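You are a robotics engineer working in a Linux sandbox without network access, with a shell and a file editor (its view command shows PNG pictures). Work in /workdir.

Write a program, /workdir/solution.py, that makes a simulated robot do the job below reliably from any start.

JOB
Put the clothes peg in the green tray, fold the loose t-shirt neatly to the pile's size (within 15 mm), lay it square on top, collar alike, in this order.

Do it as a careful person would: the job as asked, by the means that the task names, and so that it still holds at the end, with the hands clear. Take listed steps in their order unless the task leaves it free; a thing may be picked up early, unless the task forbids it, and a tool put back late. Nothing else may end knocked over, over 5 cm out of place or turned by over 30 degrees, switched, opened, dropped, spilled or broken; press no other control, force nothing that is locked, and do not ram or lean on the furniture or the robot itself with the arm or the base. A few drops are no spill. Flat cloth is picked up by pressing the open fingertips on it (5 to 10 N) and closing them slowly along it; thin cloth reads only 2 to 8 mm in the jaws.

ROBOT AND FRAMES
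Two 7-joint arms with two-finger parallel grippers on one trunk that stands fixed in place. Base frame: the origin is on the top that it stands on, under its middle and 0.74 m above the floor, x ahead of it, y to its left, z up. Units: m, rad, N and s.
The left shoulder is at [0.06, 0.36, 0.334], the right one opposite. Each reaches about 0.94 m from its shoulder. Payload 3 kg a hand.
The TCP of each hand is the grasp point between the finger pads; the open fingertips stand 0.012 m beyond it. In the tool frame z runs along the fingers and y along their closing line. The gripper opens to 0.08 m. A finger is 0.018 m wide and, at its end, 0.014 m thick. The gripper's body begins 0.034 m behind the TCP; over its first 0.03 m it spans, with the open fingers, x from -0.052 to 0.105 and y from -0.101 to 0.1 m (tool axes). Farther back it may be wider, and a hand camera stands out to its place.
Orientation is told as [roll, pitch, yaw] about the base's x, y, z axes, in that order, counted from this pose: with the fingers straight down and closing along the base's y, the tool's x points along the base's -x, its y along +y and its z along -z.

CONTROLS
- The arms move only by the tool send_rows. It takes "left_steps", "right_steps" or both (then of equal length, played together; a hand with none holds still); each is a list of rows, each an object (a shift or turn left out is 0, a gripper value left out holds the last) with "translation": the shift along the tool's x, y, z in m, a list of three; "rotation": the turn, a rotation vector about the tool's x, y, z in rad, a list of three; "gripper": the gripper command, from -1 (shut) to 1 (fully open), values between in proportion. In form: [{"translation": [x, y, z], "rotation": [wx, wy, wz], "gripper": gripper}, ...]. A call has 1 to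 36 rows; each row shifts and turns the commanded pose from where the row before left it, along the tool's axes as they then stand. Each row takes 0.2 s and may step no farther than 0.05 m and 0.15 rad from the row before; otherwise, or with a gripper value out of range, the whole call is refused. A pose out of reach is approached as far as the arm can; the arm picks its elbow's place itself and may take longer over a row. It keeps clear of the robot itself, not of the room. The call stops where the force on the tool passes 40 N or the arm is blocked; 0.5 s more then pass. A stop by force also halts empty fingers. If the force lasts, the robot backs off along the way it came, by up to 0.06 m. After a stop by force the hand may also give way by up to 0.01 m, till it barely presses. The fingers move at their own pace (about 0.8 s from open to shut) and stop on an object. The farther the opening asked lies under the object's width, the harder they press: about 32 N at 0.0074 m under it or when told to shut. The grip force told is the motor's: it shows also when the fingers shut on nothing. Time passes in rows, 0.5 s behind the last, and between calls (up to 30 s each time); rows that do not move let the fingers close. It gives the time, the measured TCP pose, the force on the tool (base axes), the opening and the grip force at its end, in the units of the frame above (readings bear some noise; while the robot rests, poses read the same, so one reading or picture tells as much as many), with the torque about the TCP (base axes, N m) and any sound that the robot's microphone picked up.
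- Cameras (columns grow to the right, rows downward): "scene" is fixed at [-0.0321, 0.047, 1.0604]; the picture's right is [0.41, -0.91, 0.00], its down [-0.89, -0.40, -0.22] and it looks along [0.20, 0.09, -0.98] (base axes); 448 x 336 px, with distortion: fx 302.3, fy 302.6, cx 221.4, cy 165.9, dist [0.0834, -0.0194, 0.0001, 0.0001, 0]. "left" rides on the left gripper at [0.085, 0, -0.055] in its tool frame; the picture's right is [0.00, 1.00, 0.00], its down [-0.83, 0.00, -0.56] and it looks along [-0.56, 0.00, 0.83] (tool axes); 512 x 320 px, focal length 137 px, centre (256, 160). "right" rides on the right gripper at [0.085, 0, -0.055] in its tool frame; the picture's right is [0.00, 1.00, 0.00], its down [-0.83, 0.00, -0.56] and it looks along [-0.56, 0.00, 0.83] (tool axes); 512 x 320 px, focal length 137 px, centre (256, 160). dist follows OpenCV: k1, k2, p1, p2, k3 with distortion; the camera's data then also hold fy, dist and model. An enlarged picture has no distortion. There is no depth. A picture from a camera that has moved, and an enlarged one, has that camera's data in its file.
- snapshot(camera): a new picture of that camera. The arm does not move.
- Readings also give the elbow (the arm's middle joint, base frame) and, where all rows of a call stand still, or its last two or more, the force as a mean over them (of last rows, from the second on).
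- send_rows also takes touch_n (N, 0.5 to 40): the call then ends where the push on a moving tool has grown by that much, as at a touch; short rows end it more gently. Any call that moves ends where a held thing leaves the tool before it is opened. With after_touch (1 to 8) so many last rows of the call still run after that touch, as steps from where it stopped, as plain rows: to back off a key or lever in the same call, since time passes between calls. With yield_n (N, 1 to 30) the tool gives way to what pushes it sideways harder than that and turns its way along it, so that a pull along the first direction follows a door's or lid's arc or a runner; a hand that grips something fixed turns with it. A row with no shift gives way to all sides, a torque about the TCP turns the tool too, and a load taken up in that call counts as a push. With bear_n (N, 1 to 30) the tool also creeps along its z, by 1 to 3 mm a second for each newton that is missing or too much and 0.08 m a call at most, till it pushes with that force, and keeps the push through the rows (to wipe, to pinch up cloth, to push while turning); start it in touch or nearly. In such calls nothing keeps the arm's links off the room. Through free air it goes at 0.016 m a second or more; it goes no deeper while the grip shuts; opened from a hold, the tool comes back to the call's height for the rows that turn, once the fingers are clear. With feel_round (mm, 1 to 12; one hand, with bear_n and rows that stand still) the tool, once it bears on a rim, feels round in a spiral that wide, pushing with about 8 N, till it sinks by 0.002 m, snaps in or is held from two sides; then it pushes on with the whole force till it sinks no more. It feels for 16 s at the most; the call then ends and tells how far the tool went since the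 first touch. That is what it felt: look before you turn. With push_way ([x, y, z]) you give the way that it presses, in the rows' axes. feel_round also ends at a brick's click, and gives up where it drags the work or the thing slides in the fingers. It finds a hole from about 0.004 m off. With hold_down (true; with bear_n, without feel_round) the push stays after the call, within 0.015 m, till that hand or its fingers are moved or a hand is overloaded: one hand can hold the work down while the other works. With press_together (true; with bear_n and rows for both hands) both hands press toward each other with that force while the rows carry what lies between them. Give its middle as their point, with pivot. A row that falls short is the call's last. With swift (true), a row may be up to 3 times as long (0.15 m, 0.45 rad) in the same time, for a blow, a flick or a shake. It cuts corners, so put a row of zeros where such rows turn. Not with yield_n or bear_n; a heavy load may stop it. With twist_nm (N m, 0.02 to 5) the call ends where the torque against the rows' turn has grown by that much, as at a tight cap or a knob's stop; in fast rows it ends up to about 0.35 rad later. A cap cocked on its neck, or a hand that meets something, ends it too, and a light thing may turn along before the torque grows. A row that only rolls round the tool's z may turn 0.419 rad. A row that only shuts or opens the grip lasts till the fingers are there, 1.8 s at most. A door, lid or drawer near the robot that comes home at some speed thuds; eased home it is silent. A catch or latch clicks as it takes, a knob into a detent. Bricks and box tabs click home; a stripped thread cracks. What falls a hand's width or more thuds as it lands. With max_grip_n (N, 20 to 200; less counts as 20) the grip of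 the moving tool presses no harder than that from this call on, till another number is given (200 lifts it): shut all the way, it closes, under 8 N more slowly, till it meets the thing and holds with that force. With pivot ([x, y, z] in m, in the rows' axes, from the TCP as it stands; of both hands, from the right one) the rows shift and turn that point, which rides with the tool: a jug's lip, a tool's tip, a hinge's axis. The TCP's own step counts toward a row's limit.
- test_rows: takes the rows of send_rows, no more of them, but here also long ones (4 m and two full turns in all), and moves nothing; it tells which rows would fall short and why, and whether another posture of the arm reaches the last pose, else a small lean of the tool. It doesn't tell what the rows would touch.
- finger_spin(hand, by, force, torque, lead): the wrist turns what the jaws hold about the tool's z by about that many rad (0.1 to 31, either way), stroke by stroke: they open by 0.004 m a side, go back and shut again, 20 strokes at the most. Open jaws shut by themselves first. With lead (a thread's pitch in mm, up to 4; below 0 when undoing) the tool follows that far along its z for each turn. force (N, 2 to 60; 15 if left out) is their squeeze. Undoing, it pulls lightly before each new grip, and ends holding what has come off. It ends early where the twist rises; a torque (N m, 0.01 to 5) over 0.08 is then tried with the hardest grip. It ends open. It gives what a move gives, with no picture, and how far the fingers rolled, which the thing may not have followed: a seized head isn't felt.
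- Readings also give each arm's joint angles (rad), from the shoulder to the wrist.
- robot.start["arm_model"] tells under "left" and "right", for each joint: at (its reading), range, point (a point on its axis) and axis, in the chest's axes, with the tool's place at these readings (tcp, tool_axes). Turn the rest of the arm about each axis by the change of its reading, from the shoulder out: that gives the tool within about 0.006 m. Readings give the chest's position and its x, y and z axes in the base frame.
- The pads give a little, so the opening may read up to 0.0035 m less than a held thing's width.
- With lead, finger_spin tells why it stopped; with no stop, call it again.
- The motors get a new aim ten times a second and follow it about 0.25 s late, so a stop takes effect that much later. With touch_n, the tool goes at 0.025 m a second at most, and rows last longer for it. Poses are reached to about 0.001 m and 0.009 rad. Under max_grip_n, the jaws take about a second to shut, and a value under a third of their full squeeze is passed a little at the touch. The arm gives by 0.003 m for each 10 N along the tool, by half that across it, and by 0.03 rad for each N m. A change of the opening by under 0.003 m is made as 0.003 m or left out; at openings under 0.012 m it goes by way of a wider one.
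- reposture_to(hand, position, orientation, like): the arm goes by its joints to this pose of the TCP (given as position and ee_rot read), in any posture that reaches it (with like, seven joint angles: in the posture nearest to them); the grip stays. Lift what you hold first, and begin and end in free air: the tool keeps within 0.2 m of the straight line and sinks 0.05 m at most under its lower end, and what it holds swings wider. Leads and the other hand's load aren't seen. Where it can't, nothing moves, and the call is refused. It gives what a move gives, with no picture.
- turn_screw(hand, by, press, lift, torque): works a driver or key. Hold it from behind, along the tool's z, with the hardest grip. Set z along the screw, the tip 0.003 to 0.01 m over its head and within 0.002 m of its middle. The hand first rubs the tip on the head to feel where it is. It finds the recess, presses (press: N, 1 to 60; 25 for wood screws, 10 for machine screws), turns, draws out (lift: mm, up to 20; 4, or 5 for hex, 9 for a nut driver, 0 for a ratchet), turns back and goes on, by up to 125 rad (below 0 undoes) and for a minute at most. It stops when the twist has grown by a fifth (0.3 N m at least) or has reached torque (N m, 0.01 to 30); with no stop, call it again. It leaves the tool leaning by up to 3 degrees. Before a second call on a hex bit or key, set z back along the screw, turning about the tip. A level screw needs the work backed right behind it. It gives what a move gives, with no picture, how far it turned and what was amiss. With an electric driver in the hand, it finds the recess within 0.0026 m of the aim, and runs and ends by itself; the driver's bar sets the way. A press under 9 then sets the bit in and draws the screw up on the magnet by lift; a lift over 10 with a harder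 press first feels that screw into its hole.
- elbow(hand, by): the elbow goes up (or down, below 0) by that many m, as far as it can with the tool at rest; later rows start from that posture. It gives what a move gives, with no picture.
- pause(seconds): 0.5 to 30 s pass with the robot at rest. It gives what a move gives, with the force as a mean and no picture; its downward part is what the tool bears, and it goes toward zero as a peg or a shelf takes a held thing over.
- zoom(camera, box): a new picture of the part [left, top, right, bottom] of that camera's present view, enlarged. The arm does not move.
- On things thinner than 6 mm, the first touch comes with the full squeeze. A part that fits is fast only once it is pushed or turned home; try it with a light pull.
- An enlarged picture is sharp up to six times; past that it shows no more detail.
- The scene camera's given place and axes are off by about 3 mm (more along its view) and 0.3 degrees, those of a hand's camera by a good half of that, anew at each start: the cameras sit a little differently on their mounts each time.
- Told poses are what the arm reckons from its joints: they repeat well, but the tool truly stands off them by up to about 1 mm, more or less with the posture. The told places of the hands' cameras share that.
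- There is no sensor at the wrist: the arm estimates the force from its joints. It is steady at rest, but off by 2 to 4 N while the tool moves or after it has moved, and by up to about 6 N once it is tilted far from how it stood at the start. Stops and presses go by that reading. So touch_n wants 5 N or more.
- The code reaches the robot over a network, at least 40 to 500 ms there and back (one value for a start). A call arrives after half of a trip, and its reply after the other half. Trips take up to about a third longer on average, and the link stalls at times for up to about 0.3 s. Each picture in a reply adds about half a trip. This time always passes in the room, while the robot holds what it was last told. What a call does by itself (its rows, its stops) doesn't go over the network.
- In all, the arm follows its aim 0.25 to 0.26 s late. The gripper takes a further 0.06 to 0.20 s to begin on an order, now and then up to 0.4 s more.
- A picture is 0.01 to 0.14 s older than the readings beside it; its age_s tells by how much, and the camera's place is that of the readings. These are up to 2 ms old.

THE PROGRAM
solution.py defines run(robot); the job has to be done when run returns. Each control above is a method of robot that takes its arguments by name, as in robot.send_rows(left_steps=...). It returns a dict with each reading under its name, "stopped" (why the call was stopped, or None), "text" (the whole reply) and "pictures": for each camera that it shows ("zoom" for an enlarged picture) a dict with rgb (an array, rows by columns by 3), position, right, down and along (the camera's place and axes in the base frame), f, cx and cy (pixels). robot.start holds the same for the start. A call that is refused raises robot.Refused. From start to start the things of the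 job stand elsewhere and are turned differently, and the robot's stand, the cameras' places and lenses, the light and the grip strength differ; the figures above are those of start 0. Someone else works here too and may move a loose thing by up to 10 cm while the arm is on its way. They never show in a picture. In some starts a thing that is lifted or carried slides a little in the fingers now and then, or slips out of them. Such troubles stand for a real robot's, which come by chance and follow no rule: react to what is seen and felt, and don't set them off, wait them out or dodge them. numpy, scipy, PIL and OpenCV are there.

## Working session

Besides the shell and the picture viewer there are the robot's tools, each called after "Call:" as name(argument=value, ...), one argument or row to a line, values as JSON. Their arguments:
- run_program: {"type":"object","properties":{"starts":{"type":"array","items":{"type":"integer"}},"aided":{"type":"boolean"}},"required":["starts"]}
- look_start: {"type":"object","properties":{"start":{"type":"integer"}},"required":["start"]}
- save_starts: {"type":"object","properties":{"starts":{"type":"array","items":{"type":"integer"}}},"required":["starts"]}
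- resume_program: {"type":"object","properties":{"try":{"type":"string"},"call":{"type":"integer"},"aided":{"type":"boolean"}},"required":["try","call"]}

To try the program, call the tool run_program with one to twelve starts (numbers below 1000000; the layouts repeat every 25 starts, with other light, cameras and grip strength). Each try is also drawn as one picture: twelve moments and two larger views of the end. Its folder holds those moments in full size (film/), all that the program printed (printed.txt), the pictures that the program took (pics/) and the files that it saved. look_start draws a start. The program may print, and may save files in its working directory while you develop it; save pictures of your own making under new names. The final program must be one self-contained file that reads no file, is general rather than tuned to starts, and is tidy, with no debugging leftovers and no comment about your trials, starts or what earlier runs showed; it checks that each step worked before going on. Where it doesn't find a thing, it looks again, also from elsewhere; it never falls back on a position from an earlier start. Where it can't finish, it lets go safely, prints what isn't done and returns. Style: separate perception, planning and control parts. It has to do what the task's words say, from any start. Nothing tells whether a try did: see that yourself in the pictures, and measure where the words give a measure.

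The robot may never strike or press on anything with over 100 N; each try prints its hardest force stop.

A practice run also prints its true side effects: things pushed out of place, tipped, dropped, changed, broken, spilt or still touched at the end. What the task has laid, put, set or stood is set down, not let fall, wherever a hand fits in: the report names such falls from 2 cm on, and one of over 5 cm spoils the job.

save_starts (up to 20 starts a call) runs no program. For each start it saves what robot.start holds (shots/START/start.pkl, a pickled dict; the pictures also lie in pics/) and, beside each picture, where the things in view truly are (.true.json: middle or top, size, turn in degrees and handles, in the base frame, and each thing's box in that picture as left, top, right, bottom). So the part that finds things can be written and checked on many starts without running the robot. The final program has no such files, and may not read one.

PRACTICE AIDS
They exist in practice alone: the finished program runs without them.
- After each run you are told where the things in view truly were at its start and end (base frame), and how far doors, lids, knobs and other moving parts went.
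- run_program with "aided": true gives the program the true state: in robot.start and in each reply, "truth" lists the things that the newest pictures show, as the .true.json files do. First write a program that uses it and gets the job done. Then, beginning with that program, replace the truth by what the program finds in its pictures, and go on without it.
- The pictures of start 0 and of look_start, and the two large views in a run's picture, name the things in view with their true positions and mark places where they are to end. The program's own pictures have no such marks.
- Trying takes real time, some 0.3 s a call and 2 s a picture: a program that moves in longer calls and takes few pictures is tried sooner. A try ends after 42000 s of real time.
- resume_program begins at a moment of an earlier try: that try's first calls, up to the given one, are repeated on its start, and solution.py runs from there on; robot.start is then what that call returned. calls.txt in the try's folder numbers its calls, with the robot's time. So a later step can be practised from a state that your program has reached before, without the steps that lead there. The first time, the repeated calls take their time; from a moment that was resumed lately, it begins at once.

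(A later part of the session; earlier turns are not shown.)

```bash
cd /workdir; cat src/40_arm.py
```

```text
# ================================================================ planning: arms

HAND_BALLS = np.array([(0.0, 0.0, -0.075, 0.055), (0.0, 0.065, -0.07, 0.042), (0.0, -0.065, -0.07, 0.042),
                       (0.08, 0.0, -0.065, 0.032), (0.0, 0.0, -0.14, 0.055), (0.0, 0.0, -0.22, 0.06),
                       (0.0, 0.0, -0.01, 0.025)])
# Balls along the links: the joint they belong to, how far back along the link, how far inward along its axis, radius.
LINK_BALLS = np.array([(1, 0.0, 0.07, 0.06), (1, 0.0, -0.07, 0.06), (1, -0.12, 0.0, 0.058), (1, -0.23, 0.0, 0.058),
                       (3, 0.0, 0.056, 0.058), (3, 0.0, -0.056, 0.058), (5, 0.29, 0.0, 0.06), (5, 0.2, 0.04, 0.052),
                       (5, 0.1, 0.085, 0.042), (5, 0.0, 0.075, 0.055), (5, 0.0, 0.0, 0.055)])
BALL_RADII, LINKS = np.r_[LINK_BALLS[:, 3], HAND_BALLS[:, 3]], len(LINK_BALLS)
# How far each ball has to keep from the other arm's.
BALL_BERTHS = BALL_RADII + np.r_[0.018, 0.018, [0.006] * 5, 0.011, [0.006] * 10]
HAND_UNDERSIDE = np.array([(0.02, 0.1, -0.036), (-0.02, 0.1, -0.036), (0.02, -0.1, -0.036), (-0.02, -0.1, -0.036),
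                           (-0.052, 0.0, -0.036), (0.105, 0.02, -0.038), (0.105, -0.02, -0.038)])
POST_FOOT, POST_RADIUS, POST_LEAN, BASE_RADIUS = np.array([0.0, 0.0]), 0.045, 0.23, 0.085
COMFORT = 0.03
LEAST_SPARES = (-0.006, -0.009, -0.012)  # how far one try after another may eat into the safety margins

PINCHING = (0.0, 0.5, 0.2)
SETTING_DOWN = (0.25, 0.5, 0.35)
LOW = (0.45, 0.7, 0.5)
LEANING = (0.35, 0.7, 0.4)
ALOFT = (0.8, 0.9, 0.7)
RIGID = (0.0, 0.0, 0.0)


class Arm:
    """Kinematics of one arm, for many postures at once, and the least-motion rule by which it follows rows."""

    def __init__(self, hand, model, chest):
        self.sense = -1 if hand == "left" else 1
        self.shoulder = SHOULDER[hand]
        self.zero = np.array(model["at"])
        self.limits = np.array(model["range"])
        self.points = np.array(model["point"]) + chest
        self.axes = unit(model["axis"])
        self.skew = np.cross(np.eye(3), self.axes[:, None])
        self.tcp = np.array(model["tcp"]) + chest
        self.tool = np.array(model["tool_axes"]).T

    def forward(self, joints):
        """Points on the joints' axes, these axes, the hand's place and the tool's axes."""
        change = (joints - self.zero)[..., None, None]
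        steps = np.eye(3) + np.sin(change) * self.skew + (1 - np.cos(change)) * (self.skew @ self.skew)
        turn, shift, points, axes = np.eye(3), np.zeros(joints.shape[:-1] + (3,)), [], []
        for i in range(7):
            points.append(turn @ self.points[i] + shift)
            turn = turn @ steps[..., i, :, :]
            axes.append(turn @ self.axes[i])
            shift = points[i] - turn @ self.points[i]
        tool = turn @ self.tool
        return np.stack(points, -2), np.stack(axes, -2), turn @ self.tcp + shift + lean_shift(tool), tool

    def follow(self, joints, position, goal_axes, rounds=2):
        for _ in range(rounds):
            points, axes, tcp, tool = self.forward(joints)
            jacobian = np.concatenate([np.cross(axes, tcp[..., None, :] - points), axes], -1)
            error = np.concatenate([position - tcp, np.cross(tool, goal_axes, axis=-2).sum(-1) / 2], -1)
            step = np.linalg.solve(jacobian.swapaxes(-1, -2) @ jacobian + 1e-4 * np.eye(6), error[..., None])
            step = (jacobian @ step)[..., 0]
            joints = joints + step / np.maximum(np.abs(step).max(-1, keepdims=True) / 0.4, 1)
        return joints

    def posture(self, poses):
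        """Joint angles for these poses with the elbow up."""
        bearing = heading(poses[..., :2] - self.shoulder)
        joints = np.zeros(poses.shape[:-1] + (7,)) + [0, 0, 0, 2.1, 0, 1.04, 0]
        joints[..., 0], joints[..., 6] = self.sense * bearing, self.sense * (bearing - poses[..., 5])
        return self.follow(joints, poses[..., :3], tool_axes(poses[..., 3:]), rounds=7)

    def easy_posture(self, path):
        """The same for the poses of a path, with the wrist wound the better way."""
        short = heading(path[..., :2] - self.shoulder) + 0.78 * self.sense - path[..., 5]
        winding = np.round(short.mean(-1) / (2 * math.pi))
        return self.posture(path + np.multiply.outer(winding, [[0, 0, 0, 0, 0, 2 * math.pi]]))

    def pose_at(self, joints):
        _, _, tcp, tool = self.forward(joints)
        angles = Rotation.from_matrix(tool @ FINGERS_DOWN).as_euler("xyz")
        return np.r_[tcp, angles[:2], self.yaw_of(joints, angles[2])]

    def yaw_of(self, joints, yaw):
        """The yaw counted through as the wrist's joints have turned."""
        rough = self.sense * (joints[0] + joints[2] - joints[6] - joints[4] * math.cos(joints[5]))
        return rough + wrap(yaw - rough)

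    def shape(self, joints):
        """Centres of the balls that stand in for links and hand, points under the hand's body, and the TCP."""
        points, axes, tcp, tool = self.forward(joints)
        joint, back, inward = LINK_BALLS[:, 0].astype(int), LINK_BALLS[:, 1:2], LINK_BALLS[:, 2:3]
        lengthwise = axes[..., np.minimum(joint + 1, 4), :]
        links = points[..., joint, :] + self.sense * (inward * axes[..., joint, :] - back * lengthwise)
        on_tool = lambda local: (tcp - lean_shift(tool))[..., None, :] + local @ tool.swapaxes(-1, -2)
        return np.concatenate([links, on_tool(HAND_BALLS[:, :3])], -2), on_tool(HAND_UNDERSIDE), tcp


def tip_rise(pitch):
    """How much higher a leaning hand has to be for its fingertips to stand as low as an upright one's."""
    return 0.009 * np.abs(np.sin(pitch))


def cut(waypoints, counts):
    """Divides each leg of waypoints (..., n, 6) into that many equal steps; the first waypoint stays."""
    at = np.r_[0, np.concatenate([i + np.arange(1, n + 1) / n for i, n in enumerate(counts)] or [[]])]
    weights = np.maximum(1 - np.abs(at[:, None] - np.arange(waypoints.shape[-2])), 0)
    return weights @ waypoints


def steps_needed(paths, step, turn):
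    legs = np.abs(np.diff(np.stack(list(paths)), axis=1))
    need = np.maximum(np.linalg.norm(legs[..., :3], axis=-1) / step, np.linalg.norm(legs[..., 3:], axis=-1) / turn)
    return np.maximum(np.ceil(need.max(0) - 0.01), 1).astype(int)


def likely_lean(hand, paths):
    """A first guess at the roll and pitch by which a hand reaches far out or close in, and avoids the other one."""
    path = paths[hand]
    out = path[:, :2] - SHOULDER[hand]
    lean = unit(out) * np.interp(dist(out, 0), (0.18, 0.33, 0.74, 0.9), (-0.55, 0, 0, 0.75))[:, None]
    if len(paths) == 2:
        across = paths[OTHER[hand]][:, :2] - path[:, :2]
        lean += unit(across) * np.interp(dist(across, 0), (0.1, 0.22), (0.3, 0))[:, None]
    ahead = direction(path[:, 5])
    return np.stack([(lean * left_of(ahead)).sum(-1), -(lean * ahead).sum(-1)], -1)


def is_barred(failed, hand, joints, goal):
    """Whether a swing has failed before with the other arm where it is: once from here, or twice from elsewhere."""
    alike = lambda a, b: np.abs(a - b).max() < 0.1
    return sum(1 + alike(then[hand], joints[hand]) for mover, then, aim in failed
               if mover == hand and alike(aim, goal) and alike(then[OTHER[hand]], joints[OTHER[hand]])) >= 2


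class ArmPlanner:
    """Chooses how the hands lean and turn along given paths so that the arms stay clear of everything."""

    def __init__(self, arms, room):
        self.arms, self.room = arms, room
        self.random = np.random.default_rng(0)

    def room_spare(self, hand, joints, balls, underside):
        """Room to spare (m) between one arm and the things around it, one figure per kind of thing."""
        limits, flat, z = self.arms[hand].limits, balls[..., :2], balls[..., 2]
        column = lambda centre, top: np.hypot(dist(flat, centre), np.maximum(z - top, 0)) - BALL_RADII
        before_limit = np.minimum(joints - limits[:, 0], limits[:, 1] - joints) - 0.055
        spare = [self.room.wall_gap(flat) - BALL_RADII - 0.028,
                 column(POST_FOOT, 0.1) - 0.034,
                 np.hypot(flat[..., 0] + POST_LEAN * (z - 0.11), flat[..., 1]) - BALL_RADII - 0.036,
                 column(SHOULDER[OTHER[hand]], 0.3) - BASE_RADIUS - 0.018,
                 column(SHOULDER[hand], 0.34)[..., LINKS - 2:] - BASE_RADIUS - 0.022,
                 z[..., :LINKS] - BALL_RADII[:LINKS] - 0.05,
                 2 * (underside[..., 2] - 0.018),
                 np.minimum(0.2 * before_limit, 0.6 * before_limit),
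                 3 * np.maximum(np.abs(self.room.tray.gap(flat)) - 0.022, z - self.room.tray.height - 0.026)[..., -1:]]
        for thing in self.room.things():
            beside, above = thing.gap(underside[..., :2]), underside[..., 2] - thing.height
            spare.append(np.maximum(beside - 0.02, 4 * (above - 0.004)))
            if thing.height > 0.08:
                spare.append(np.hypot(*np.maximum([thing.gap(flat), z - thing.height], 0)) - BALL_RADII - 0.02)
        return np.stack([s.min(-1) for s in spare], -1)

    def spare(self, joints, goals=None):
        """Room to spare for postures of both arms; a TCP short of its goal counts as lack of room."""
        balls, parts = {}, []
        for hand in joints:
            balls[hand], underside, tcp = self.arms[hand].shape(joints[hand])
            if goals is None or hand in goals:
                parts.append(self.room_spare(hand, joints[hand], balls[hand], underside))
            if goals and hand in goals:
                short = dist(tcp, goals[hand])[..., None]
                parts.append(np.maximum(2 * COMFORT - 15 * short, 0.008 - 2 * short))
        if len(balls) == 2:
            a, b = balls.values()
            squares = (a * a).sum(-1)[..., None] + (b * b).sum(-1)[..., None, :] - 2 * a @ b.swapaxes(-1, -2)
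            gaps = np.sqrt(np.maximum(squares, 0)) - BALL_BERTHS[:, None] - BALL_BERTHS
            parts.append(gaps.min((-1, -2))[..., None])
        shape = np.broadcast_shapes(*[p.shape[:-1] for p in parts])
        return np.concatenate([np.broadcast_to(p, shape + p.shape[-1:]) for p in parts], -1)

    def rehearse(self, joints, tracks):
        """Room to spare along tracks (tries, steps, 6). An arm without joints starts with its elbow up."""
        trails = {hand: q for hand, q in joints.items() if hand not in tracks}
        for hand, track in tracks.items():
            arm, axes, trail = self.arms[hand], tool_axes(track[..., 3:]), []
            q = np.tile(joints[hand], (len(track), 1)) if hand in joints else arm.posture(track[:, 0])
            for i in range(track.shape[1]):
                q = arm.follow(q, track[:, i, :3], axes[:, i])
                trail.append(q)
            trails[hand] = np.stack(trail, 1)
        return self.spare(trails, {hand: track[..., :3] for hand, track in tracks.items()})

    def route(self, joints, paths, slack, twist=0.0, either_way=True):
        """Bends the waypoints' angles within slack, and turns each hand by up to twist over its whole path.

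        With either_way, a hand without joints may also be half a turn round.
        Returns the waypoints and the least room to spare along them."""
        paths = {hand: np.array(path, float) for hand, path in paths.items()}
        slack, counts = np.array([*slack, (0, 0, twist)], float), steps_needed(paths.values(), 0.07, 0.35)
        options = []
        for hand, path in paths.items():
            turned = path[:, 5] - heading(path[:, :2] - SHOULDER[hand])
            middle = round((0.78 * self.arms[hand].sense - turned.mean()) / math.pi - 0.5)
            options.append([0] if hand in joints else [m for m in (middle, middle + 1) if either_way or m % 2 == 0])
        turns = np.repeat(list(itertools.product(*options)), 2, axis=0)
        bends, weights = np.zeros(turns.shape + slack.shape), np.r_[np.ones(len(slack) - 1), 0.4 * len(slack)][:, None]
        for i, hand in enumerate(paths):
            wanted = likely_lean(hand, paths) - paths[hand][:, 3:5]
            guess = wanted / np.maximum(slack[:-1, :2], 1e-3) * (slack[:-1, :2] > 0)
            bends[::2, i, :-1, :2] = np.clip(guess, -1, 1) * (1 - 2 * (turns[::2, i, None, None] % 2))
        for generation in itertools.count():
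            tries = {hand: np.tile(path, (len(turns), 1, 1)) for hand, path in paths.items()}
            for i, hand in enumerate(paths):
                tries[hand][..., 3:5] *= 1 - 2 * (turns[:, i, None, None] % 2)
                tries[hand][..., 3:] += bends[:, i, :-1] * slack[:-1] + bends[:, i, -1:] * slack[-1]
                tries[hand][..., 5] += math.pi * turns[:, i, None]
            spare = self.rehearse(joints, {hand: cut(t, counts) for hand, t in tries.items()})
            lack = np.maximum(1 - spare / COMFORT, 0) ** 2 + 4 * np.maximum(0.2 - spare / COMFORT, 0) ** 2
            cost = lack.max(1).sum(-1) + lack.mean(1).sum(-1) + 0.6 * (weights * bends ** 2).sum((1, 3)).mean(-1)
            order = np.argsort(cost)[:12]
            least = float(spare[order[0]].min())
            hopeless = least < -0.1 + 0.004 * generation and generation >= 4
            if cost[order[0]] < 0.15 or not slack.any() or hopeless or generation >= (8 if least > 0.008 else 18):
                return {hand: t[order[0]] for hand, t in tries.items()}, least
            parents = order[(self.random.random((72, len(paths))) ** 2 * len(order)).astype(int)]
            columns = np.arange(len(paths))
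            noise = self.random.normal(size=(72, len(paths)) + slack.shape)
            noise[:, :, :-1] = ndimage.gaussian_filter1d(noise[:, :, :-1], 0.8, axis=2) + 0.5 * self.random.normal(
                size=noise[:, :, :1].shape)
            spread = 0.7 * 0.86 ** generation * self.random.random((72, len(paths), 1, 3))
            turns = np.concatenate([turns[order], turns[parents, columns]])
            bends = np.concatenate([bends[order], np.clip(0.97 * bends[parents, columns] + spread * noise, -1, 1)])

    def spare_for(self, moves, part=slice(None)):
        """The room that the best of some two-handed moves leaves over a part of its waypoints."""
        best = -1.0
        for move in moves:
            paths, slack = move.in_full()
            if best < 0.008:
                paths = {hand: path[part] for hand, path in paths.items()}
                best = max(best, self.route({}, paths, slack[part], move.twist)[1])
        return best

    def choose(self, moves, staying=None, enough=0.008, most=12, least=LEAST_SPARES[0]):
        """The first of the moves that has enough room, or else the one with most.

        Returns it with its waypoints and the postures of the arms that have no part in it."""
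        best = (least, None)
        for move in itertools.islice(moves, most):
            paths, slack = move.in_full()
            idle = staying or {OTHER[hand]: self.park(OTHER[hand], path[1, :2], self.arms[hand].easy_posture(path))
                               for hand, path in paths.items() if OTHER[hand] not in paths}
            route, spare = self.route(idle, paths, slack, move.twist, move.either_way)
            if spare > best[0]:
                best = (spare, (move, route, idle))
            if spare > enough:
                break
        if best[1] is None:
            raise NoRoom("there is no room for the arms to make a move")
        return best[1]

    def standing_spare(self, paths):
        """Room to spare for one arm or both at each waypoint of paths."""
        return self.spare({hand: self.arms[hand].easy_posture(path) for hand, path in paths.items()},
                          {hand: path[..., :3] for hand, path in paths.items()}).min(-1)

    def swing_spare(self, joints, hand, goal):
        """Least room to spare while one arm goes to a posture by its joints.

        Returns that to the things around, leaving out tight ends, and that to the other arm."""
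        trail = np.linspace(joints[hand], goal, 21)
        tcp = self.arms[hand].forward(trail)[2]
        spare = self.spare({**joints, hand: trail}, {hand: tcp})
        around = spare[:, :-1] - np.minimum(spare[[0, -1], :-1].min(0) - 0.004, 0)
        sag = tcp[:, 2].min() - min(tcp[0, 2], tcp[-1, 2], 0.13) + 0.04
        return min(around.min(), sag), spare[:, -1].min()

    def park(self, hand, spot, busy):
        """A posture that keeps the arm clear of the room and of the other arm's busy postures, and away from a spot."""
        arm = self.arms[hand]
        poses = np.array([pose(arm.shoulder + reach * direction(bearing), z, bearing)
                          for bearing in -arm.sense * np.linspace(-1.2, 2.2, 18)
                          for reach, z in ((0.42, 0.3), (0.52, 0.3), (0.33, 0.36), (0.36, 0.6))])
        postures = arm.posture(poses)
        spare = self.spare({hand: postures[:, None], OTHER[hand]: busy[None]}, {hand: poses[:, None, :3]}).min(1)
        outwards = -arm.sense * wrap(poses[:, 5] - heading(spot - arm.shoulder))
        return postures[np.argmax(60 * np.minimum(spare.min(-1), 0.02) + 15 * np.minimum(spare[:, -1], 0.1)
                                  - np.abs(outwards - 1.45) - poses[:, 2])]

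    def viewpoint(self, spot, height, hands, staying):
        """A hand and a posture in which its camera looks down on a spot, from as near that height as can be."""
        turns, lowerings, setbacks = np.linspace(-1.5, 1.5, 7), (0.0, 0.06, 0.12), (0.0, 0.06, 0.12, 0.2, -0.06)
        options = np.array(list(itertools.product(turns, lowerings, setbacks)))
        best = []
        for hand in hands:
            bearing = heading(spot - SHOULDER[hand])
            poses = np.array([pose(spot + 0.04 * direction(bearing + turn) - back * direction(bearing), height - lower,
                                   bearing + turn, pitch=0.25) for turn, lower, back in options])
            postures = self.arms[hand].posture(poses)
            spare = self.spare({**staying, hand: postures}, {hand: poses[:, :3]}).min(-1)
            intrusion = np.maximum(0.27 - dist(poses[:, :2], SHOULDER[OTHER[hand]]), 0)
            cost = np.abs(options) @ [0.02, 1.5, 1.0] - 30 * np.minimum(spare, COMFORT) + 4 * intrusion
            best.append((cost.min(), hand, postures[cost.argmin()]))
        return min(best, key=lambda option: option[0])[1:]

    def way_out(self, joints, hand, start, height, wanted):
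        """Waypoints on which a hand rises to a height and draws back till its arm has the room wanted."""
        shifts = np.vstack([(0, 0), *[reach * direction(np.arange(8) * math.pi / 4) for reach in (0.07, 0.15)]])
        first = raised(start, max(start[2], 0.08))
        paths = np.array([[start, first,
                           pose(start[:2] + shift, height, start[5] + turn, lean * start[4], lean * start[3])]
                          for shift in shifts for lean in (1.0, 0.4) for turn in (0.0, 0.5, -0.5)])
        spare = self.rehearse(joints, {hand: cut(paths, [1, 5])})
        on_way = (spare - np.minimum(spare[:, :1] - 0.004, 0)).min((1, 2))
        effort = np.abs(paths[:, 2] - raised(start, height)) @ [0.08, 0.08, 0, 0.005, 0.005, 0.008]
        return paths[np.argmax(2 * np.minimum(on_way, 0.004) + np.minimum(spare[:, -1].min(-1), wanted) - effort), 1:]

    def swing_path(self, hand, start, goal):
        """The waypoints that the hand passes when its arm goes from one posture to another by the joints."""
        return [self.arms[hand].pose_at(start + share * (goal - start)) for share in np.linspace(0.125, 1, 8)]

    def detours(self, hand, posture):
        """Postures higher than this one: over it, drawn in, or swung away from the other arm."""
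        arm = self.arms[hand]
        at = arm.pose_at(posture)
        bearing, reach = heading(at[:2] - arm.shoulder), np.clip(dist(at[:2], arm.shoulder), 0.4, 0.6)
        poses = np.array([pose(arm.shoulder + out * direction(bearing - arm.sense * swing), z,
                               bearing - arm.sense * swing + 0.7 * (at[5] - bearing))
                          for swing in (0.0, 0.5, 1.0) for out, z in ((reach, 0.3), (0.33, 0.26))])
        postures = arm.posture(poses)
        return list(postures[self.spare({hand: postures}, {hand: poses[:, :3]}).min(-1) > 0])

    def transit_stops(self, joints, goals):
        """The postures through which each arm may go: where it is, where it has to end, and ways round the other."""
        ends = {**joints, **goals}
        stops = {hand: [joints[hand], ends[hand]] for hand in HANDS}
        for hand in goals:
            stops[hand] += [detour for stop in stops[hand] for detour in self.detours(hand, stop)]
            stops[hand].append(self.park(hand, WORK_AREA.centre, np.linspace(*stops[OTHER[hand]][:2], 9)))
        return stops

    def transit(self, joints, goals, barred, least):
        """The best series of one-arm swings (hand, posture) to the goals, or None; an arm without a goal stays."""
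        stops = self.transit_stops(joints, goals)
        postures = lambda state: {hand: stops[hand][i] for hand, i in zip(HANDS, state)}
        effort = lambda hand, i, j: (i != j) * (1 + 0.2 * np.abs(stops[hand][i] - stops[hand][j]).max())
        end = tuple(int(np.abs(stops[hand][1] - joints[hand]).max() > 0.03) for hand in HANDS)
        to_go = lambda state: sum(map(effort, HANDS, state, end))
        tightest = min(self.spare(postures(state))[-1] for state in ((0, 0), end)) - 0.004
        queue, reached = [(to_go((0, 0)), (0, 0), (), True)], set()
        while queue:
            cost, state, moves, checked = heapq.heappop(queue)
            if state in reached:
                continue
            if not checked:
                hand, before, _ = moves[-1]
                around, apart = self.swing_spare(postures(before), hand, postures(state)[hand])
                if min(around, apart - min(tightest, 0)) >= least and not is_barred(
                        barred, hand, postures(before), postures(state)[hand]):
                    heapq.heappush(queue, (cost + 50 * max(min(tightest, COMFORT) - apart, 0), state, moves, True))
                continue
            if state == end:
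                return [(hand, postures(after)[hand]) for hand, _, after in moves]
            reached.add(state)
            for side, hand in enumerate(HANDS):
                for i in range(len(stops[hand]) if hand in goals else 0):
                    after = (i, state[1]) if side == 0 else (state[0], i)
                    more = effort(hand, state[side], i) + to_go(after) - to_go(state)
                    heapq.heappush(queue, (cost + more, after, moves + ((hand, state, after),), False))
        return None
```

```bash
cd /workdir; cat src/70_job.py
```

```text
# ================================================================ the job

TIMES, FOLD_TOLERANCES = (1400, 3700, 4500), (0.012, 0.015, 0.025)  # later on, a rougher fold is stacked and checked
LOAD_HEIGHT, JOB_TOLERANCE, HANDLING_ALLOWANCE = 0.03, 0.015, 0.0015
SIDE_SPRING_BACK = np.array([(0.008, 0.0), (0.007, 0.0055)])  # of each side fold, at the hem and at the sleeve


class Job:
    def __init__(self, robot):
        chest = np.array(robot.start["chest position"])
        self.planner = ArmPlanner({hand: Arm(hand, robot.start["arm_model"][hand], chest) for hand in HANDS}, None)
        self.robot, self.hands = robot, Hands(robot, self.planner)
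        self.undone = ["put the peg in the tray", "fold the t-shirt neatly and lay it on the pile"]
        self.shirt_spot = self.work_spot = self.workplace = self.held = self.tray_home = None
        self.load, self.width_allowance = 0.0, 0.0065

    @property
    def room(self):
        return self.planner.room

    @property
    def time(self):
        return self.hands.reading["time_s"] - self.robot.start["time_s"]

    def do(self):
        self.survey()
        self.put_peg_in_tray()
        self.tray_home = self.room.tray
        del self.undone[0]
        for _ in range(20):
            tolerance = np.interp(self.time, TIMES, FOLD_TOLERANCES)
            if self.time < TIMES[-1] and self.attempt(self.fold_and_stack, tolerance):
                del self.undone[0]
                return
        raise Trouble("the t-shirt did not come out neat")

    def attempt(self, step, *arguments, **options):
        """Runs a step. If it goes wrong, sets down what is held and returns None."""
        try:
            return step(*arguments, **options)
        except Trouble as trouble:
            print(f"Setback after {self.time:.0f} s: {trouble}.")
            self.set_down()
            return None

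    def set_down(self):
        """Sets down what the hands hold. Returns where that goes if it hangs high."""
        spot = heap_place(self.room, self.work_spot)
        self.hands.set_down(spot)
        return spot

    # ---------------------------------------------------------------- finding things

    def look_round(self):
        """Pictures to all sides, taken by rolling the wrists; an elbow that stands back is first brought forward."""
        pictures = []
        for hand in HANDS:
            if self.hands.joints()[hand][1] < -0.5:
                self.hands.play({hand: [self.hands.pose(hand) + [0.07, 0, 0, 0, 0, 0]]}, step=0.015)
            for roll in (1.3, -0.8, -2.85):
                if self.hands.reposture(hand, np.r_[self.hands.joints()[hand][:6], roll]):
                    pictures.append(self.hands.call("snapshot", camera=hand)["pictures"][hand])
        return pictures

    def search_spots(self):
        """Places from which the table in reach can be searched."""
        spots = area_points(Box(self.room.table.centre, self.room.table.angle, self.room.table.size - 0.4), 0.3)
        spots = spots[np.max([self.room.ease(hand, spots) for hand in HANDS], 0) > -0.05]
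        return list(spots[np.argsort(dist(spots, (0.35, 0.0)))])

    def views(self, spots, radius):
        """Goes to one spot after another and gives each that a hand can get over with its picture."""
        for spot in spots:
            with contextlib.suppress(NoRoom):
                yield spot, self.hands.look(spot, radius)

    def survey(self):
        pictures = list(self.robot.start["pictures"].values()) + self.look_round()
        further = None
        while True:
            survey = Survey(pictures)
            table = survey.table()
            tray_spot, spots = survey.tray_spot(table), survey.cloth_spots(table)
            rough = Box(np.mean(spots or [WORK_AREA.centre], 0), 0.0, (0.2, 0.2), PILE_HEIGHT)
            self.planner.room = Room(table, rough, rough, [])
            if tray_spot is not None and len(spots) == 2 and self.identify(table, tray_spot, spots, pictures):
                return
            further = further or self.views(self.search_spots(), 0.4)
            _, picture = next(further, (None, None))
            if picture is None:
                raise Trouble("the tray, the pile and the loose t-shirt were not all found")
            pictures.append(picture)

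    def identify(self, table, tray_spot, spots, pictures):
        """Looks closely at the tray and at the two patches of cloth, of which the squarer one is the pile."""
        close = [picture for _, picture in self.views((*spots, tray_spot), 0.26)]
        pictures += close
        if len(close) < 3:
            return False
        tray = find_tray(close[2], tray_spot)
        boxes = [find_pile(picture, spot) for picture, spot in zip(close, spots)]
        which = int(boxes[1][1] > boxes[0][1])
        pile, fill = boxes[which]
        if tray is None or fill < 0.83:
            return False
        self.shirt_spot = spots[1 - which]
        known = [tray, pile, around(self.shirt_spot, 0.22)]
        self.planner.room = Room(table, pile, tray, Survey(pictures).other_things(table, known))
        self.work_spot = spread_places(self.room, 1, False).best()[0][0].world([0.16, 0])
        return True

    def see_shirt(self, radius=0.31, z=0.004):
        """The loose shirt, whole if that can be."""
        cloth, spots = None, [self.shirt_spot, *self.search_spots()]
        for tries in range(len(spots)):
            spot = cloth.centre if cloth else spots[tries]
            picture = self.hands.look(spot, radius + 0.04 * tries)
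            self.note_tray(picture, self.room.tray)
            cloth = find_cloth(picture, spot, self.room, z)
            if cloth and (cloth.whole or tries >= 2):
                self.shirt_spot = cloth.centre
                return cloth
        raise Trouble("the loose t-shirt was not found")

    def note_tray(self, picture, expected):
        """Notes where the tray is, if a picture shows the whole of it. Returns the tray."""
        tray = find_tray(picture, expected.centre)
        if tray and (tray.size > expected.size - 0.012).all():
            self.room.tray = moved(expected, tray.centre, tray.angle)
        return self.room.tray

    def see_pile(self, expected):
        """Finds the pile again, where it is expected or where it was; its size and its collar's end are known."""
        for place, radius in ((expected, 0.22), (expected, 0.3), (self.room.pile, 0.26), (expected, 0.36)):
            box, fill = find_pile(self.hands.look(place.centre, radius), place.centre, PILE_HEIGHT + self.load)
            if fill > 0.75:
                period = math.pi if box.size[0] > 1.1 * box.size[1] else math.pi / 2
                likely = expected.angle + 0.4 * wrap(self.room.pile.angle - expected.angle)
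                self.room.pile = moved(expected, box.centre, likely + wrap(box.angle - likely, period))
                return box
        raise Trouble("the pile was not found again")

    # ---------------------------------------------------------------- the peg

    def peg_in(self, picture, spot, size):
        free = lambda points: (np.minimum(self.room.fixed_gap(points), self.room.pile.gap(points)) > 0.005) & (
            self.room.table.gap(points) < -0.01)
        return find_peg(picture, around(spot, size), free)

    def peg_is_in_tray(self):
        picture = self.hands.look(self.room.tray.centre, 0.17)
        tray = self.note_tray(picture, self.room.tray)
        peg = find_peg(picture, around(tray.centre, 0.25), lambda points: tray.gap(points) < -0.01, 0.004)
        return peg is not None and tray.gap(peg.corners()).max() < 0.004

    def put_peg_in_tray(self):
        for spot, picture in self.views(2 * [self.shirt_spot, self.work_spot, *self.search_spots()], 0.36):
            peg = self.peg_in(picture, spot, 0.75)
            if peg and self.attempt(self.move_peg, peg) and self.peg_is_in_tray():
                return
        if not self.peg_is_in_tray():
            raise Trouble("the peg was not found or could not be moved")

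    def move_peg(self, peg):
        """Carries the peg to the tray or, if no hand reaches both, to where the other hand can take it over."""
        try:
            return self.carry_peg(peg, self.room.tray)
        except NoRoom:
            self.carry_peg(peg, handover_place(self.room, self.see_shirt()))
            return False

    def carry_peg(self, peg, place):
        hands = self.hands
        for _ in range(4):
            move, route, idle = self.planner.choose(peg_moves(self.planner, peg, place), enough=0.004)
            (hand, path), aimed = next(iter(route.items())), peg
            hands.hover(route, idle)
            picture = hands.picture(hand, aimed.centre, 0.15)
            peg = self.peg_in(picture, aimed.centre, 0.14) or self.peg_in(picture, aimed.centre, 0.32)
            if peg is None:
                return False
            if dist(peg.centre, aimed.centre) < 0.012 and abs(wrap(peg.angle - aimed.angle, math.pi)) < 0.2:
                break
        path[:4, :2] += peg.centre - aimed.centre
        if not hands.descend(route, 0.034, touch_n=12) or hands.shut({hand: 0.0}) or hands.opening(hand) > 0.025:
            hands.set_opening([hand], 0.04)
            raise Trouble("the fingers got no hold of the peg")
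        hands.carry({hand: path[3:5]}, move.step)
        if place is self.room.tray:
            tray = self.note_tray(hands.picture(hand, place.centre, 0.2), place)
            path[4:, :2] += tray.centre - place.centre
            path[4:, 5] += np.clip(wrap(tray.angle - place.angle, math.pi), -0.5, 0.5)
        hands.carry({hand: [raised(path[5], path[5, 2] + 0.04)]}, move.step)
        hands.play({hand: [path[5]]}, step=0.01, touch_n=6)
        hands.let_go(move, route)
        return True

    # ---------------------------------------------------------------- making room

    def slide_tray(self, goal):
        """Slides the tray to a goal. Returns whether it is there."""
        for expected in (self.room.tray, goal, goal, goal, goal):
            tray = self.note_tray(self.hands.look(expected.centre, 0.22), expected)
            if dist(tray.centre, goal.centre) < 0.025 and abs(wrap(tray.angle - goal.angle, math.pi)) < 0.26:
                return True
            with self.room.without("tray"):
                _, route, idle = self.planner.choose(tray_moves(tray, goal))
            self.hands.drag(route, idle, 0.045, tray.height)
        return False

    def slide_pile(self, *ways):
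        """Slides the pile to a goal in the first of the ways that is open and works. Returns whether it is there."""
        for _ in range(14):
            if ways[0].miss() < 1:
                break
            for sliding in ways:
                with contextlib.suppress(NoRoom):
                    expected, route, idle = sliding.next_stroke()
                    if isinstance(sliding, Pushing):
                        self.hands.push(route, idle)
                    else:
                        self.hands.drag(route, idle, 0.075, self.load)
                    break
            else:
                break
            before = self.room.pile.centre
            if dist(self.see_pile(expected).centre, before) < 0.2 * dist(expected.centre, before) - 0.005:
                ways = ways[::-1]
        return ways[0].miss() < 1.3

    def drag_pile(self, goal, cloth):
        return self.slide_pile(Dragging(self.planner, goal, (0.012, 0.08), cloth))

    def return_pile(self):
        """Puts the pile back where it stood; pressing on a shirt that lies on it is the last resort."""
        if not self.load:
            return self.drag_pile(self.room.pile_home, self.see_shirt().outline)
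        return self.slide_pile(*[way(self.planner, self.room.pile_home, (0.024, 0.24)) for way in (Pushing, Dragging)])

    def make_room(self):
        if self.load and not any(self.attempt(self.take_off_pile, failures) for failures in range(8)):
            raise Trouble("the t-shirt could not be taken off the pile again")
        cloth = self.see_shirt(0.26)
        aside = tray_parking_place(self.room, cloth)
        if aside:
            self.attempt(self.slide_tray, aside)
        self.attempt(self.drag_pile, parking_place(self.room, cloth.outline), cloth.outline)
        self.workplace = Workplace(self.planner)

    def check_pile(self):
        """Looks where the pile is. If somebody has moved it, it belongs there from now on."""
        old = self.room.pile
        self.see_pile(old)
        if dist(self.room.pile.centre, old.centre) > 0.04 > dist(old.centre, self.room.pile_home.centre):
            self.room.pile_home = self.room.pile

    # ---------------------------------------------------------------- spreading the shirt

    def hang_frames(self, near):
        order = sorted(HANDS, key=lambda hand: -dist(SHOULDER[hand], self.room.pile_home.centre))
        return {hand: hang_places(self.room, hand, near).best()[0][0] for hand in order}

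    def hang(self, moves):
        """Lifts the shirt with one hand and lets its end trail on the table. Returns that hand."""
        move, route = self.hands.take(moves, enough=0.0)
        (holder, path), = self.hands.refit(move, route).items()
        self.hands.carry({holder: path[:-2]}, move.step)
        return holder

    def take_off_pile(self, failures):
        """Lifts the shirt off the pile, by another part after each failure, and puts it on the table."""
        pile, frames = self.room.pile, self.hang_frames(self.work_spot)
        grips = grips_at_pile(self.room, find_cloth(self.hands.look(pile.centre, 0.36), pile.centre, self.room))
        self.hang(hang_move(hand, grip, frames[hand]) for grip in grips[failures % len(grips):] for hand in frames)
        self.load, self.shirt_spot = 0.0, self.set_down()
        self.attempt(self.see_pile, pile)
        return True

    def hang_and_spread(self, cloth, failures):
        """Lets the shirt hang from a corner, takes its lowest point with the other hand and lays it out."""
        frames = self.hang_frames(self.workplace.spreading[0][0].centre)
        corners = fresh_corners(cloth, self.held or [cloth.centre])
        holder = self.hang(hang_move(hand, pinch_pose(self.room, corner, turn), frames[hand])
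                           for corner in corners[failures % len(corners):] + corners for hand in frames
                           for turn in PINCH_TURNS if self.room.ease(hand, corner.point) > -0.06)
        spot = frames[holder].world([0.06, 0])
        tail = find_cloth(self.hands.look(spot, 0.19, holder), spot, self.room)
        if tail is None:
            raise Trouble("the t-shirt did not hang from the hand")
        held, tip = self.hands.pose(holder), tail_corner(tail, direction(frames[holder].angle))
        grips = [{holder: held, OTHER[holder]: pinch_pose(self.room, tip, turn)} for turn in PINCH_TURNS]
        self.spread(grips, dist(tip.point, held[:2]) + held[2] - 0.03, staying=self.hands.joints([holder]))
        return "hung"

    def spread(self, grips, span, **choice):
        moves = (spread_move(two, span, *place) for two in 2 * grips for place in self.workplace.spreading)
        self.note_landing(self.hands.handle(moves, **choice))

    def note_landing(self, move):
        self.shirt_spot, self.held = move.landing_spot(), [path[-1, :2] for path in move.paths.values()]

    def spread_by(self, corners):
        """Takes two corners of the lying shirt and lays it out between them."""
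        pairs = sorted(itertools.permutations(corners),
                       key=lambda two: -self.room.pair_ease(two[0].point, two[1].point))
        grips = [{hand: pinch_pose(self.room, corner, turn) for hand, corner, turn in zip(HANDS, pairs[0], turns)}
                 for turns in itertools.product(PINCH_TURNS, repeat=2)]
        self.spread(grips, dist(corners[0].point, corners[1].point) + 0.02)
        return "spread"

    def lay_by_hem(self, hem, face_up, turns_left=2):
        """Lays the shirt face down by its hem where it can be folded, if need be after putting it down turned."""
        inward, hem = unit(left_of(hem[1] - hem[0])), hem_in_reach(self.room, hem)
        holds = self.workplace.laying_holds(hem, face_up)
        try:
            move, route = self.hands.take(hem_move(*grips, inward, frame, side) for grips, frame, side in 2 * holds)
        except NoRoom:
            if turns_left:
                return self.lay_by_hem(*self.turn_hem(hem, face_up), turns_left - 1)
            raise
        self.hands.lay(move, route)
        self.note_landing(move)
        return "laid"

    def turn_hem(self, hem, face_up):
        """Puts the hem down where it can be taken anew. Returns it, and whether the face is now up."""
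        options = self.workplace.turning_moves(hem, face_up)
        move = self.hands.handle(options)
        self.note_landing(move)
        expected, face_up = options[move]
        cloth = self.see_shirt(0.25)
        hem = hem_near(cloth, expected)
        if hem is None:
            raise Trouble("the hem did not stay where it was put")
        return hem, face_up or cloth.shows_print

    def lay_flat(self):
        """Works the shirt till it lies flat and face down. Returns its shape."""
        done, self.held = [], None
        for _ in range(16):
            cloth, laid = self.see_shirt(), done[-1:] == ["laid"]
            hem = cloth.hem() or (hem_near(cloth, self.held) if laid else None)
            if hem and laid and not cloth.shows_print:
                if cloth.hem() and lies_flat(spread_shape(cloth, hem), 0.012 + 0.002 * done.count("uneven")):
                    return spread_shape(cloth, hem)
                done.append("uneven")
            since = list(itertools.takewhile(lambda step: step != "hung", reversed(done)))
            if hem and since[:1] == ["uneven"] and since.count("uneven") == 2:
                done.append(self.attempt(self.spread_by, outer_corners(cloth, spread_shape(cloth, hem))))
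            elif hem and len(since) < 12 and since.count(None) < 3:
                done.append(self.attempt(self.lay_by_hem, hem, cloth.shows_print))
            elif done and since in ([], ["spread"]) and cloth.size > UNFURLED_AREA:
                done.append(self.attempt(self.spread_by, sleeve_tips(cloth, self.held)))
            else:
                done.append(self.attempt(self.hang_and_spread, cloth, since.count(None)))
        raise Trouble("the t-shirt could not be laid flat")

    # ---------------------------------------------------------------- folding and stacking

    def fold(self, shape, moves, middle, radius, z):
        """Makes a fold and measures the shirt, now round that middle. A try that left it as it was is made again."""
        for least in LEAST_SPARES:
            done = self.attempt(self.hands.handle, 2 * moves, least=least)
            self.shirt_spot = shape.at(*middle)
            cloth = self.see_shirt(radius, z)
            if done:
                return Shape(cloth.outline, shape.frame.centre, shape.frame.angle)
            if np.abs(cloth.depth(shape.outline)).max() > 0.02:
                break
        raise Trouble("a fold could not be made")

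    def fold_sides(self, flat, width):
        """Folds both sides of the flat shirt in; the second makes up for the first. Returns the strip."""
        first, second = width / 2 - SIDE_SPRING_BACK
        shape = self.fold(flat, side_fold_moves(self.room, flat, 1, first), (SHIRT_LENGTH / 2, -0.04), 0.28, 0.004)
        misses = np.array([shape.edge(1, *part).mean() for part in ((0.015, 0.05), (0.31, 0.38))]) - first
        if np.abs(misses).max() > 0.025:
            raise Trouble("the first side was not folded in straight")
        moves = side_fold_moves(self.room, shape, -1, np.where(misses > 0, (0.6, 0.8), (0.4, 0.6)) * misses - second)
        return self.fold(shape, moves, (SHIRT_LENGTH / 2, 0), 0.26, 0.008).centred(0.03, 0.36)

    def fold_across(self, strip, length):
        """Folds the strip's collar end over. Returns the folded shirt, face up and measured from its fold."""
        folded = self.fold(strip, cross_fold_moves(strip, length), (0.08, 0), 0.2, 0.014)
        fold = folded.at(np.median(folded.end(1, -0.07, 0.07)), 0)
        return Shape(folded.outline, fold, folded.frame.angle + math.pi).centred(0.03, 0.17)

    def stack(self, package):
        """Lays the folded shirt on the pile, which is first slid up to it."""
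        self.check_pile()
        if not self.drag_pile(stacking_place(package, self.room.pile), package.outline):
            raise Trouble("the pile could not be brought to the folded t-shirt")
        for inset, least in zip((0.016, 0.024, 0.02), LEAST_SPARES):
            moves = stack_moves(package, self.room.pile, inset)
            hold = self.attempt(self.hands.take, 3 * moves, enough=0.005, least=least)
            if hold:
                self.load = LOAD_HEIGHT
                return self.hands.lay(*hold)
            if np.abs(self.see_shirt(0.2, 0.014).depth(package.outline)).max() > 0.02:
                break
        raise Trouble("the folded t-shirt could not be taken up")

    def fold_and_stack(self, tolerance):
        self.make_room()
        length, width = np.minimum(self.room.pile.size + (COLLAR_TIPS, 0), LARGEST_FOLD)
        flat = self.lay_flat()
        if not self.peg_is_in_tray():
            self.put_peg_in_tray()
        strip = self.fold_sides(flat, width - self.width_allowance)
        self.width_allowance += np.clip(strip.width(0.1, 0.38).mean() + TOP_WIDENING - width, -0.01, 0.01) / 2
        if strip_fault(strip, width) > tolerance:
            raise Trouble("the sides were not folded in neatly")
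        package = self.fold_across(strip, length)
        if package_fault(package, length, width) > tolerance:
            raise Trouble("the t-shirt was not folded across neatly")
        self.stack(package)
        fault = stack_fault(self.hands.look(self.room.pile.centre, 0.24, highest=0.24), self.room.pile)
        self.attempt(self.return_pile)
        fault_at_home = stack_fault(self.hands.look(self.room.pile.centre, 0.22), self.room.pile)
        if max(fault, fault_at_home - HANDLING_ALLOWANCE) > min(tolerance + HANDLING_ALLOWANCE, JOB_TOLERANCE):
            raise Trouble("the t-shirt does not lie square on the pile")
        return True

    def finish(self):
        """Lets go of everything and puts the pile and the tray back where they were."""
        if self.work_spot is not None:
            self.set_down()
            if not any(self.attempt(self.return_pile) for _ in range(2)):
                print("Not done: put the pile back in its place.")
            if self.tray_home and not any(self.attempt(self.slide_tray, self.tray_home) for _ in range(2)):
                print("Not done: put the tray back in its place.")
            if self.tray_home and not self.attempt(self.peg_is_in_tray):
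                print("Not done: the peg no longer shows in the tray.")


def run(robot):
    job = Job(robot)
    try:
        job.do()
    except Trouble as trouble:
        print(f"Not done: {', '.join(job.undone)} ({trouble}).")
    job.finish()
```

```bash
cd /workdir; sed -n 150,180p runs/071_start543/calls.txt | cut -c1-250; ls runs/071_start543 runs/071_start543/pics | tail -30; echo; cat runs/071_start548/printed.txt; grep -n . runs/071_start548/calls.txt | awk '$2>770 && $2<810' | cut -c1-200; ls runs/071_start548/pics | tail -20
```

```text
150 341.6 s send_rows
151 347.1 s send_rows
152 348.5 s send_rows
153 349.9 s send_rows
154 351.1 s send_rows
155 352.1 s send_rows
156 354.9 s reposture_to
157 358.9 s reposture_to
158 359.0 s snapshot
159 359.1 s zoom
160 364.8 s reposture_to
161 369.9 s reposture_to
162 371.9 s send_rows
163 374.2 s send_rows
164 375.8 s send_rows
165 384.7 s send_rows
166 390.1 s send_rows
167 391.2 s pause
168 396.2 s send_rows
169 398.2 s send_rows
170 399.4 s send_rows
171 401.0 s send_rows
172 402.0 s send_rows
173 403.0 s send_rows
174 404.1 s send_rows
175 405.1 s send_rows
176 406.7 s send_rows
177 408.1 s send_rows
178 409.8 s send_rows
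179 410.6 s send_rows
180 412.2 s send_rows
080_zoom.json
080_zoom.png
091_left.json
091_left.png
092_zoom.json
092_zoom.png
111_left.json
111_left.png
112_zoom.json
112_zoom.png
122_left.json
122_left.png
123_zoom.json
123_zoom.png
141_left.json
141_left.png
142_zoom.json
142_zoom.png
152_left.json
152_left.png
153_zoom.json
153_zoom.png
172_left.json
172_left.png
173_zoom.json
173_zoom.png
193_left.json
193_left.png
194_zoom.json
194_zoom.png

Setback after 56 s: the fingers got no hold of the peg.
Setback after 389 s: the sides were not folded in neatly.
Setback after 787 s: the t-shirt was not folded across neatly.
Setback after 793 s: the arms found no free way.
Setback after 796 s: the arms found no free way.
Setback after 799 s: the arms found no free way.
Setback after 802 s: the arms found no free way.
Setback after 805 s: the arms found no free way.
Setback after 808 s: the arms found no free way.
Setback after 811 s: the arms found no free way.
Setback after 814 s: the arms found no free way.
Setback after 817 s: the arms found no free way.
Setback after 820 s: the arms found no free way.
Setback after 823 s: the arms found no free way.
Setback after 826 s: the arms found no free way.
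Setback after 829 s: the arms found no free way.
Setback after 832 s: the arms found no free way.
Setback after 835 s: the arms found no free way.
Setback after 838 s: the arms found no free way.
Setback after 841 s: the arms found no free way.
Setback after 844 s: the arms found no free way.
Not done: fold the t-shirt neatly and lay it on the pile (the t-shirt did not come out neat).
327:327 771.2 s send_rows
328:328 772.5 s send_rows
329:329 773.8 s send_rows
330:330 775.8 s send_rows
331:331 776.9 s send_rows
332:332 778.7 s send_rows
333:333 783.1 s reposture_to
334:334 786.8 s reposture_to
335:335 787.0 s snapshot
336:336 787.3 s zoom
337:337 788.6 s send_rows
338:338 789.7 s send_rows
339:339 791.0 s send_rows
340:340 792.8 s send_rows
341:341 794.6 s send_rows
342:342 795.5 s send_rows
343:343 797.6 s send_rows
344:344 798.6 s send_rows
345:345 800.7 s send_rows
346:346 801.6 s send_rows
347:347 803.8 s send_rows
348:348 804.7 s send_rows
349:349 806.9 s send_rows
350:350 807.8 s send_rows
351:351 809.9 s send_rows
364_right.json
364_right.png
365_zoom.json
365_zoom.png
381_right.json
381_right.png
382_zoom.json
382_zoom.png
429_right.json
429_right.png
430_zoom.json
430_zoom.png
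433_right.json
433_right.png
434_zoom.json
434_zoom.png
436_right.json
436_right.png
437_zoom.json
437_zoom.png
```

```bash
cd /workdir; ls runs/071_start543 runs/071_start543/film; cat dev/lib.py; cat dev/all.sh; nproc; cat runs/071_start543/pics/193_left.json; ls runs/071_start548/pics | grep json | tail -8
```

```text
runs/071_start543:
calls.txt
film
film.png
pics
printed.txt
solution.py

runs/071_start543/film:
00_0s.png
01_28s.png
02_45s.png
03_73s.png
04_100s.png
05_131s.png
06_161s.png
07_202s.png
08_250s.png
09_336s.png
10_396s.png
11_467s.png
import sys,time,glob,os; sys.path.insert(0,'/workdir/dev')
exec(''.join(open(f).read() for f in sorted(glob.glob('/workdir/src/[1-7]0_*.py'))))
from util import topview,loadpic,grid,pickle,json
from truthroom import truth_room
np.set_printoptions(precision=3,suppress=True,linewidth=200)
def true_room(n):
    r=truth_room(n); a=heading(r['along'])
    table=Box(r['along']*(r['s0']+r['s1'])/2+r['back']*(r['front_t']+r['back_t']+0.015)/2,a,(r['s1']-r['s0'],r['back_t']+0.015-r['front_t']))
    return Room(table,Box(r['pile']['centre'][:2],math.radians(r['pile']['yaw']+90),(0.229,0.189),0.042),Box(r['tray']['centre'][:2],math.radians(r['tray']['yaw']),(0.13,0.10),0.028),[Box(r['sign'],a,(0.21,0.117),0.134)])
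def load_arms(n):
    m=pickle.load(open(f'/workdir/shots/{n%25}/start.pkl','rb'))['arm_model']
    return {h:Arm(h,m[h],np.array([0,0,0.334])) for h in HANDS}
def room_of(L):
    b={k:Box(**v) for k,v in L['boxes'].items()}; room=Room(b['table'],b['pile_home'],b['tray'],[Box(**v) for v in L['others']]); room.pile=b['pile']; return room
def looks_of(d):
    """looks with their pictures"""
    zs=[int(l.split()[0][1:]) for l in open(d+'/calllog.txt') if l.startswith('#') and l.split()[1]=='zoom']
    pics=dict(zip(zs[::-1],sorted(glob.glob(d+'/pics/*_zoom.png'),key=lambda f:-int(os.path.basename(f).split('_')[0]))))
    return [(L,pics[L['n']]) for L in pickle.load(open(d+'/looks.pkl','rb')) if L['n'] in pics]
def tile(L,f,half=0.33,N=220,mark=None,centre=None,text=''):
    p=loadpic(f); c=find_cloth(p,L['spot'],room_of(L),L['z']); cx,cy=centre if centre is not None else c.centre; res=2*half/N
    im=np.ascontiguousarray(topview(p,cx-half,cx+half,cy-half,cy+half,res,L['z'])[:N,:N,::-1]); px=lambda q:(int((cy+half-q[1])/res),int((cx+half-q[0])/res))
    t=L['truth']
    if t:
        for q,col in zip(t['own_corners']+[t['neck']],[(255,0,0)]*2+[(0,160,0)]*2+[(255,0,255)]): cv2.circle(im,px(q),3,col,-1)
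    if mark: mark(im,px,c)
    cv2.putText(im,f"{f.split('start')[1].split('/')[0]}:{L['n']} {text}",(2,12),0,0.45,(0,0,0),1); return im
class Map:
    def __init__(s,room,text,k=280):
        s.k=k; s.im=np.full((int(1.15*k),int(1.6*k),3),120,'u1'); s.poly(room.table.corners(),(235,235,235),True)
        for b,c in [(room.pile_home,(0,120,255)),(room.tray,(0,160,0))]+[(o,(60,60,60)) for o in room.others]: s.poly(b.corners(),c)
        s.dot(room.pile_home.world([0.1,0]),0.01,(0,120,255))
        for p,r in [(POST_FOOT,POST_RADIUS)]+[(b,BASE_RADIUS) for b in SHOULDER.values()]: s.dot(p,r,(0,0,0))
        cv2.putText(s.im,text,(3,15),0,0.5,(0,0,255),1)
    def px(s,p): p=np.asarray(p); return np.stack([(0.8-p[...,1])*s.k,(1.0-p[...,0])*s.k],-1).round().astype('i4')
    def poly(s,p,c,fill=False): cv2.fillPoly(s.im,[s.px(p)],c) if fill else cv2.polylines(s.im,[s.px(p)],True,c,1)
    def dot(s,p,r,c): cv2.circle(s.im,tuple(map(int,s.px(p))),max(1,int(r*s.k)),c,-1)
    def shirt(s,f,c,E=None): E=SHIRT_EDGE[:8] if E is None else E; s.poly(f.world(np.r_[E,E[::-1]*[1,-1]]),c)
exec('def why'+open('/workdir/dev/hooks.py').read().split('def why')[1].split('def _r(')[0])
def parked_room(n):
    room=true_room(n); room.pile=parking_place(room,np.empty((0,2))); return room
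def tell(P,move,part=slice(None)):
    paths,slack=move.in_full(); r,sp=P.route({},{h:p[part] for h,p in paths.items()},slack[part],move.twist); return f'{sp:.3f} '+why(P,{},r)
cd /workdir/dev; cat ../src/[1-7]0_*.py hooks.py > /tmp/fake_solution.py; export OMP_NUM_THREADS=1 OPENBLAS_NUM_THREADS=1
for n in ${L:-0 1 2 3 4 5 6 7 8 9 10 11 12 13 14 15 16 17 18 19 20 21 23 24}; do echo $n; done | xargs -P2 -I{} sh -c "timeout ${T:-90} python fake.py {} $1 2>&1 | tr '\n' ' ' | cut -c1-230; echo"
2
{"position": [0.3623, 0.1473, 0.5535], "right": [0.5788, 0.8155, -0.0006], "down": [0.7669, -0.544, 0.3405], "along": [0.2774, -0.1975, -0.9402], "f": 137.0, "cx": 256.0, "cy": 160.0, "age_s": 0.027}381_right.json
382_zoom.json
429_right.json
430_zoom.json
433_right.json
434_zoom.json
436_right.json
437_zoom.json
```

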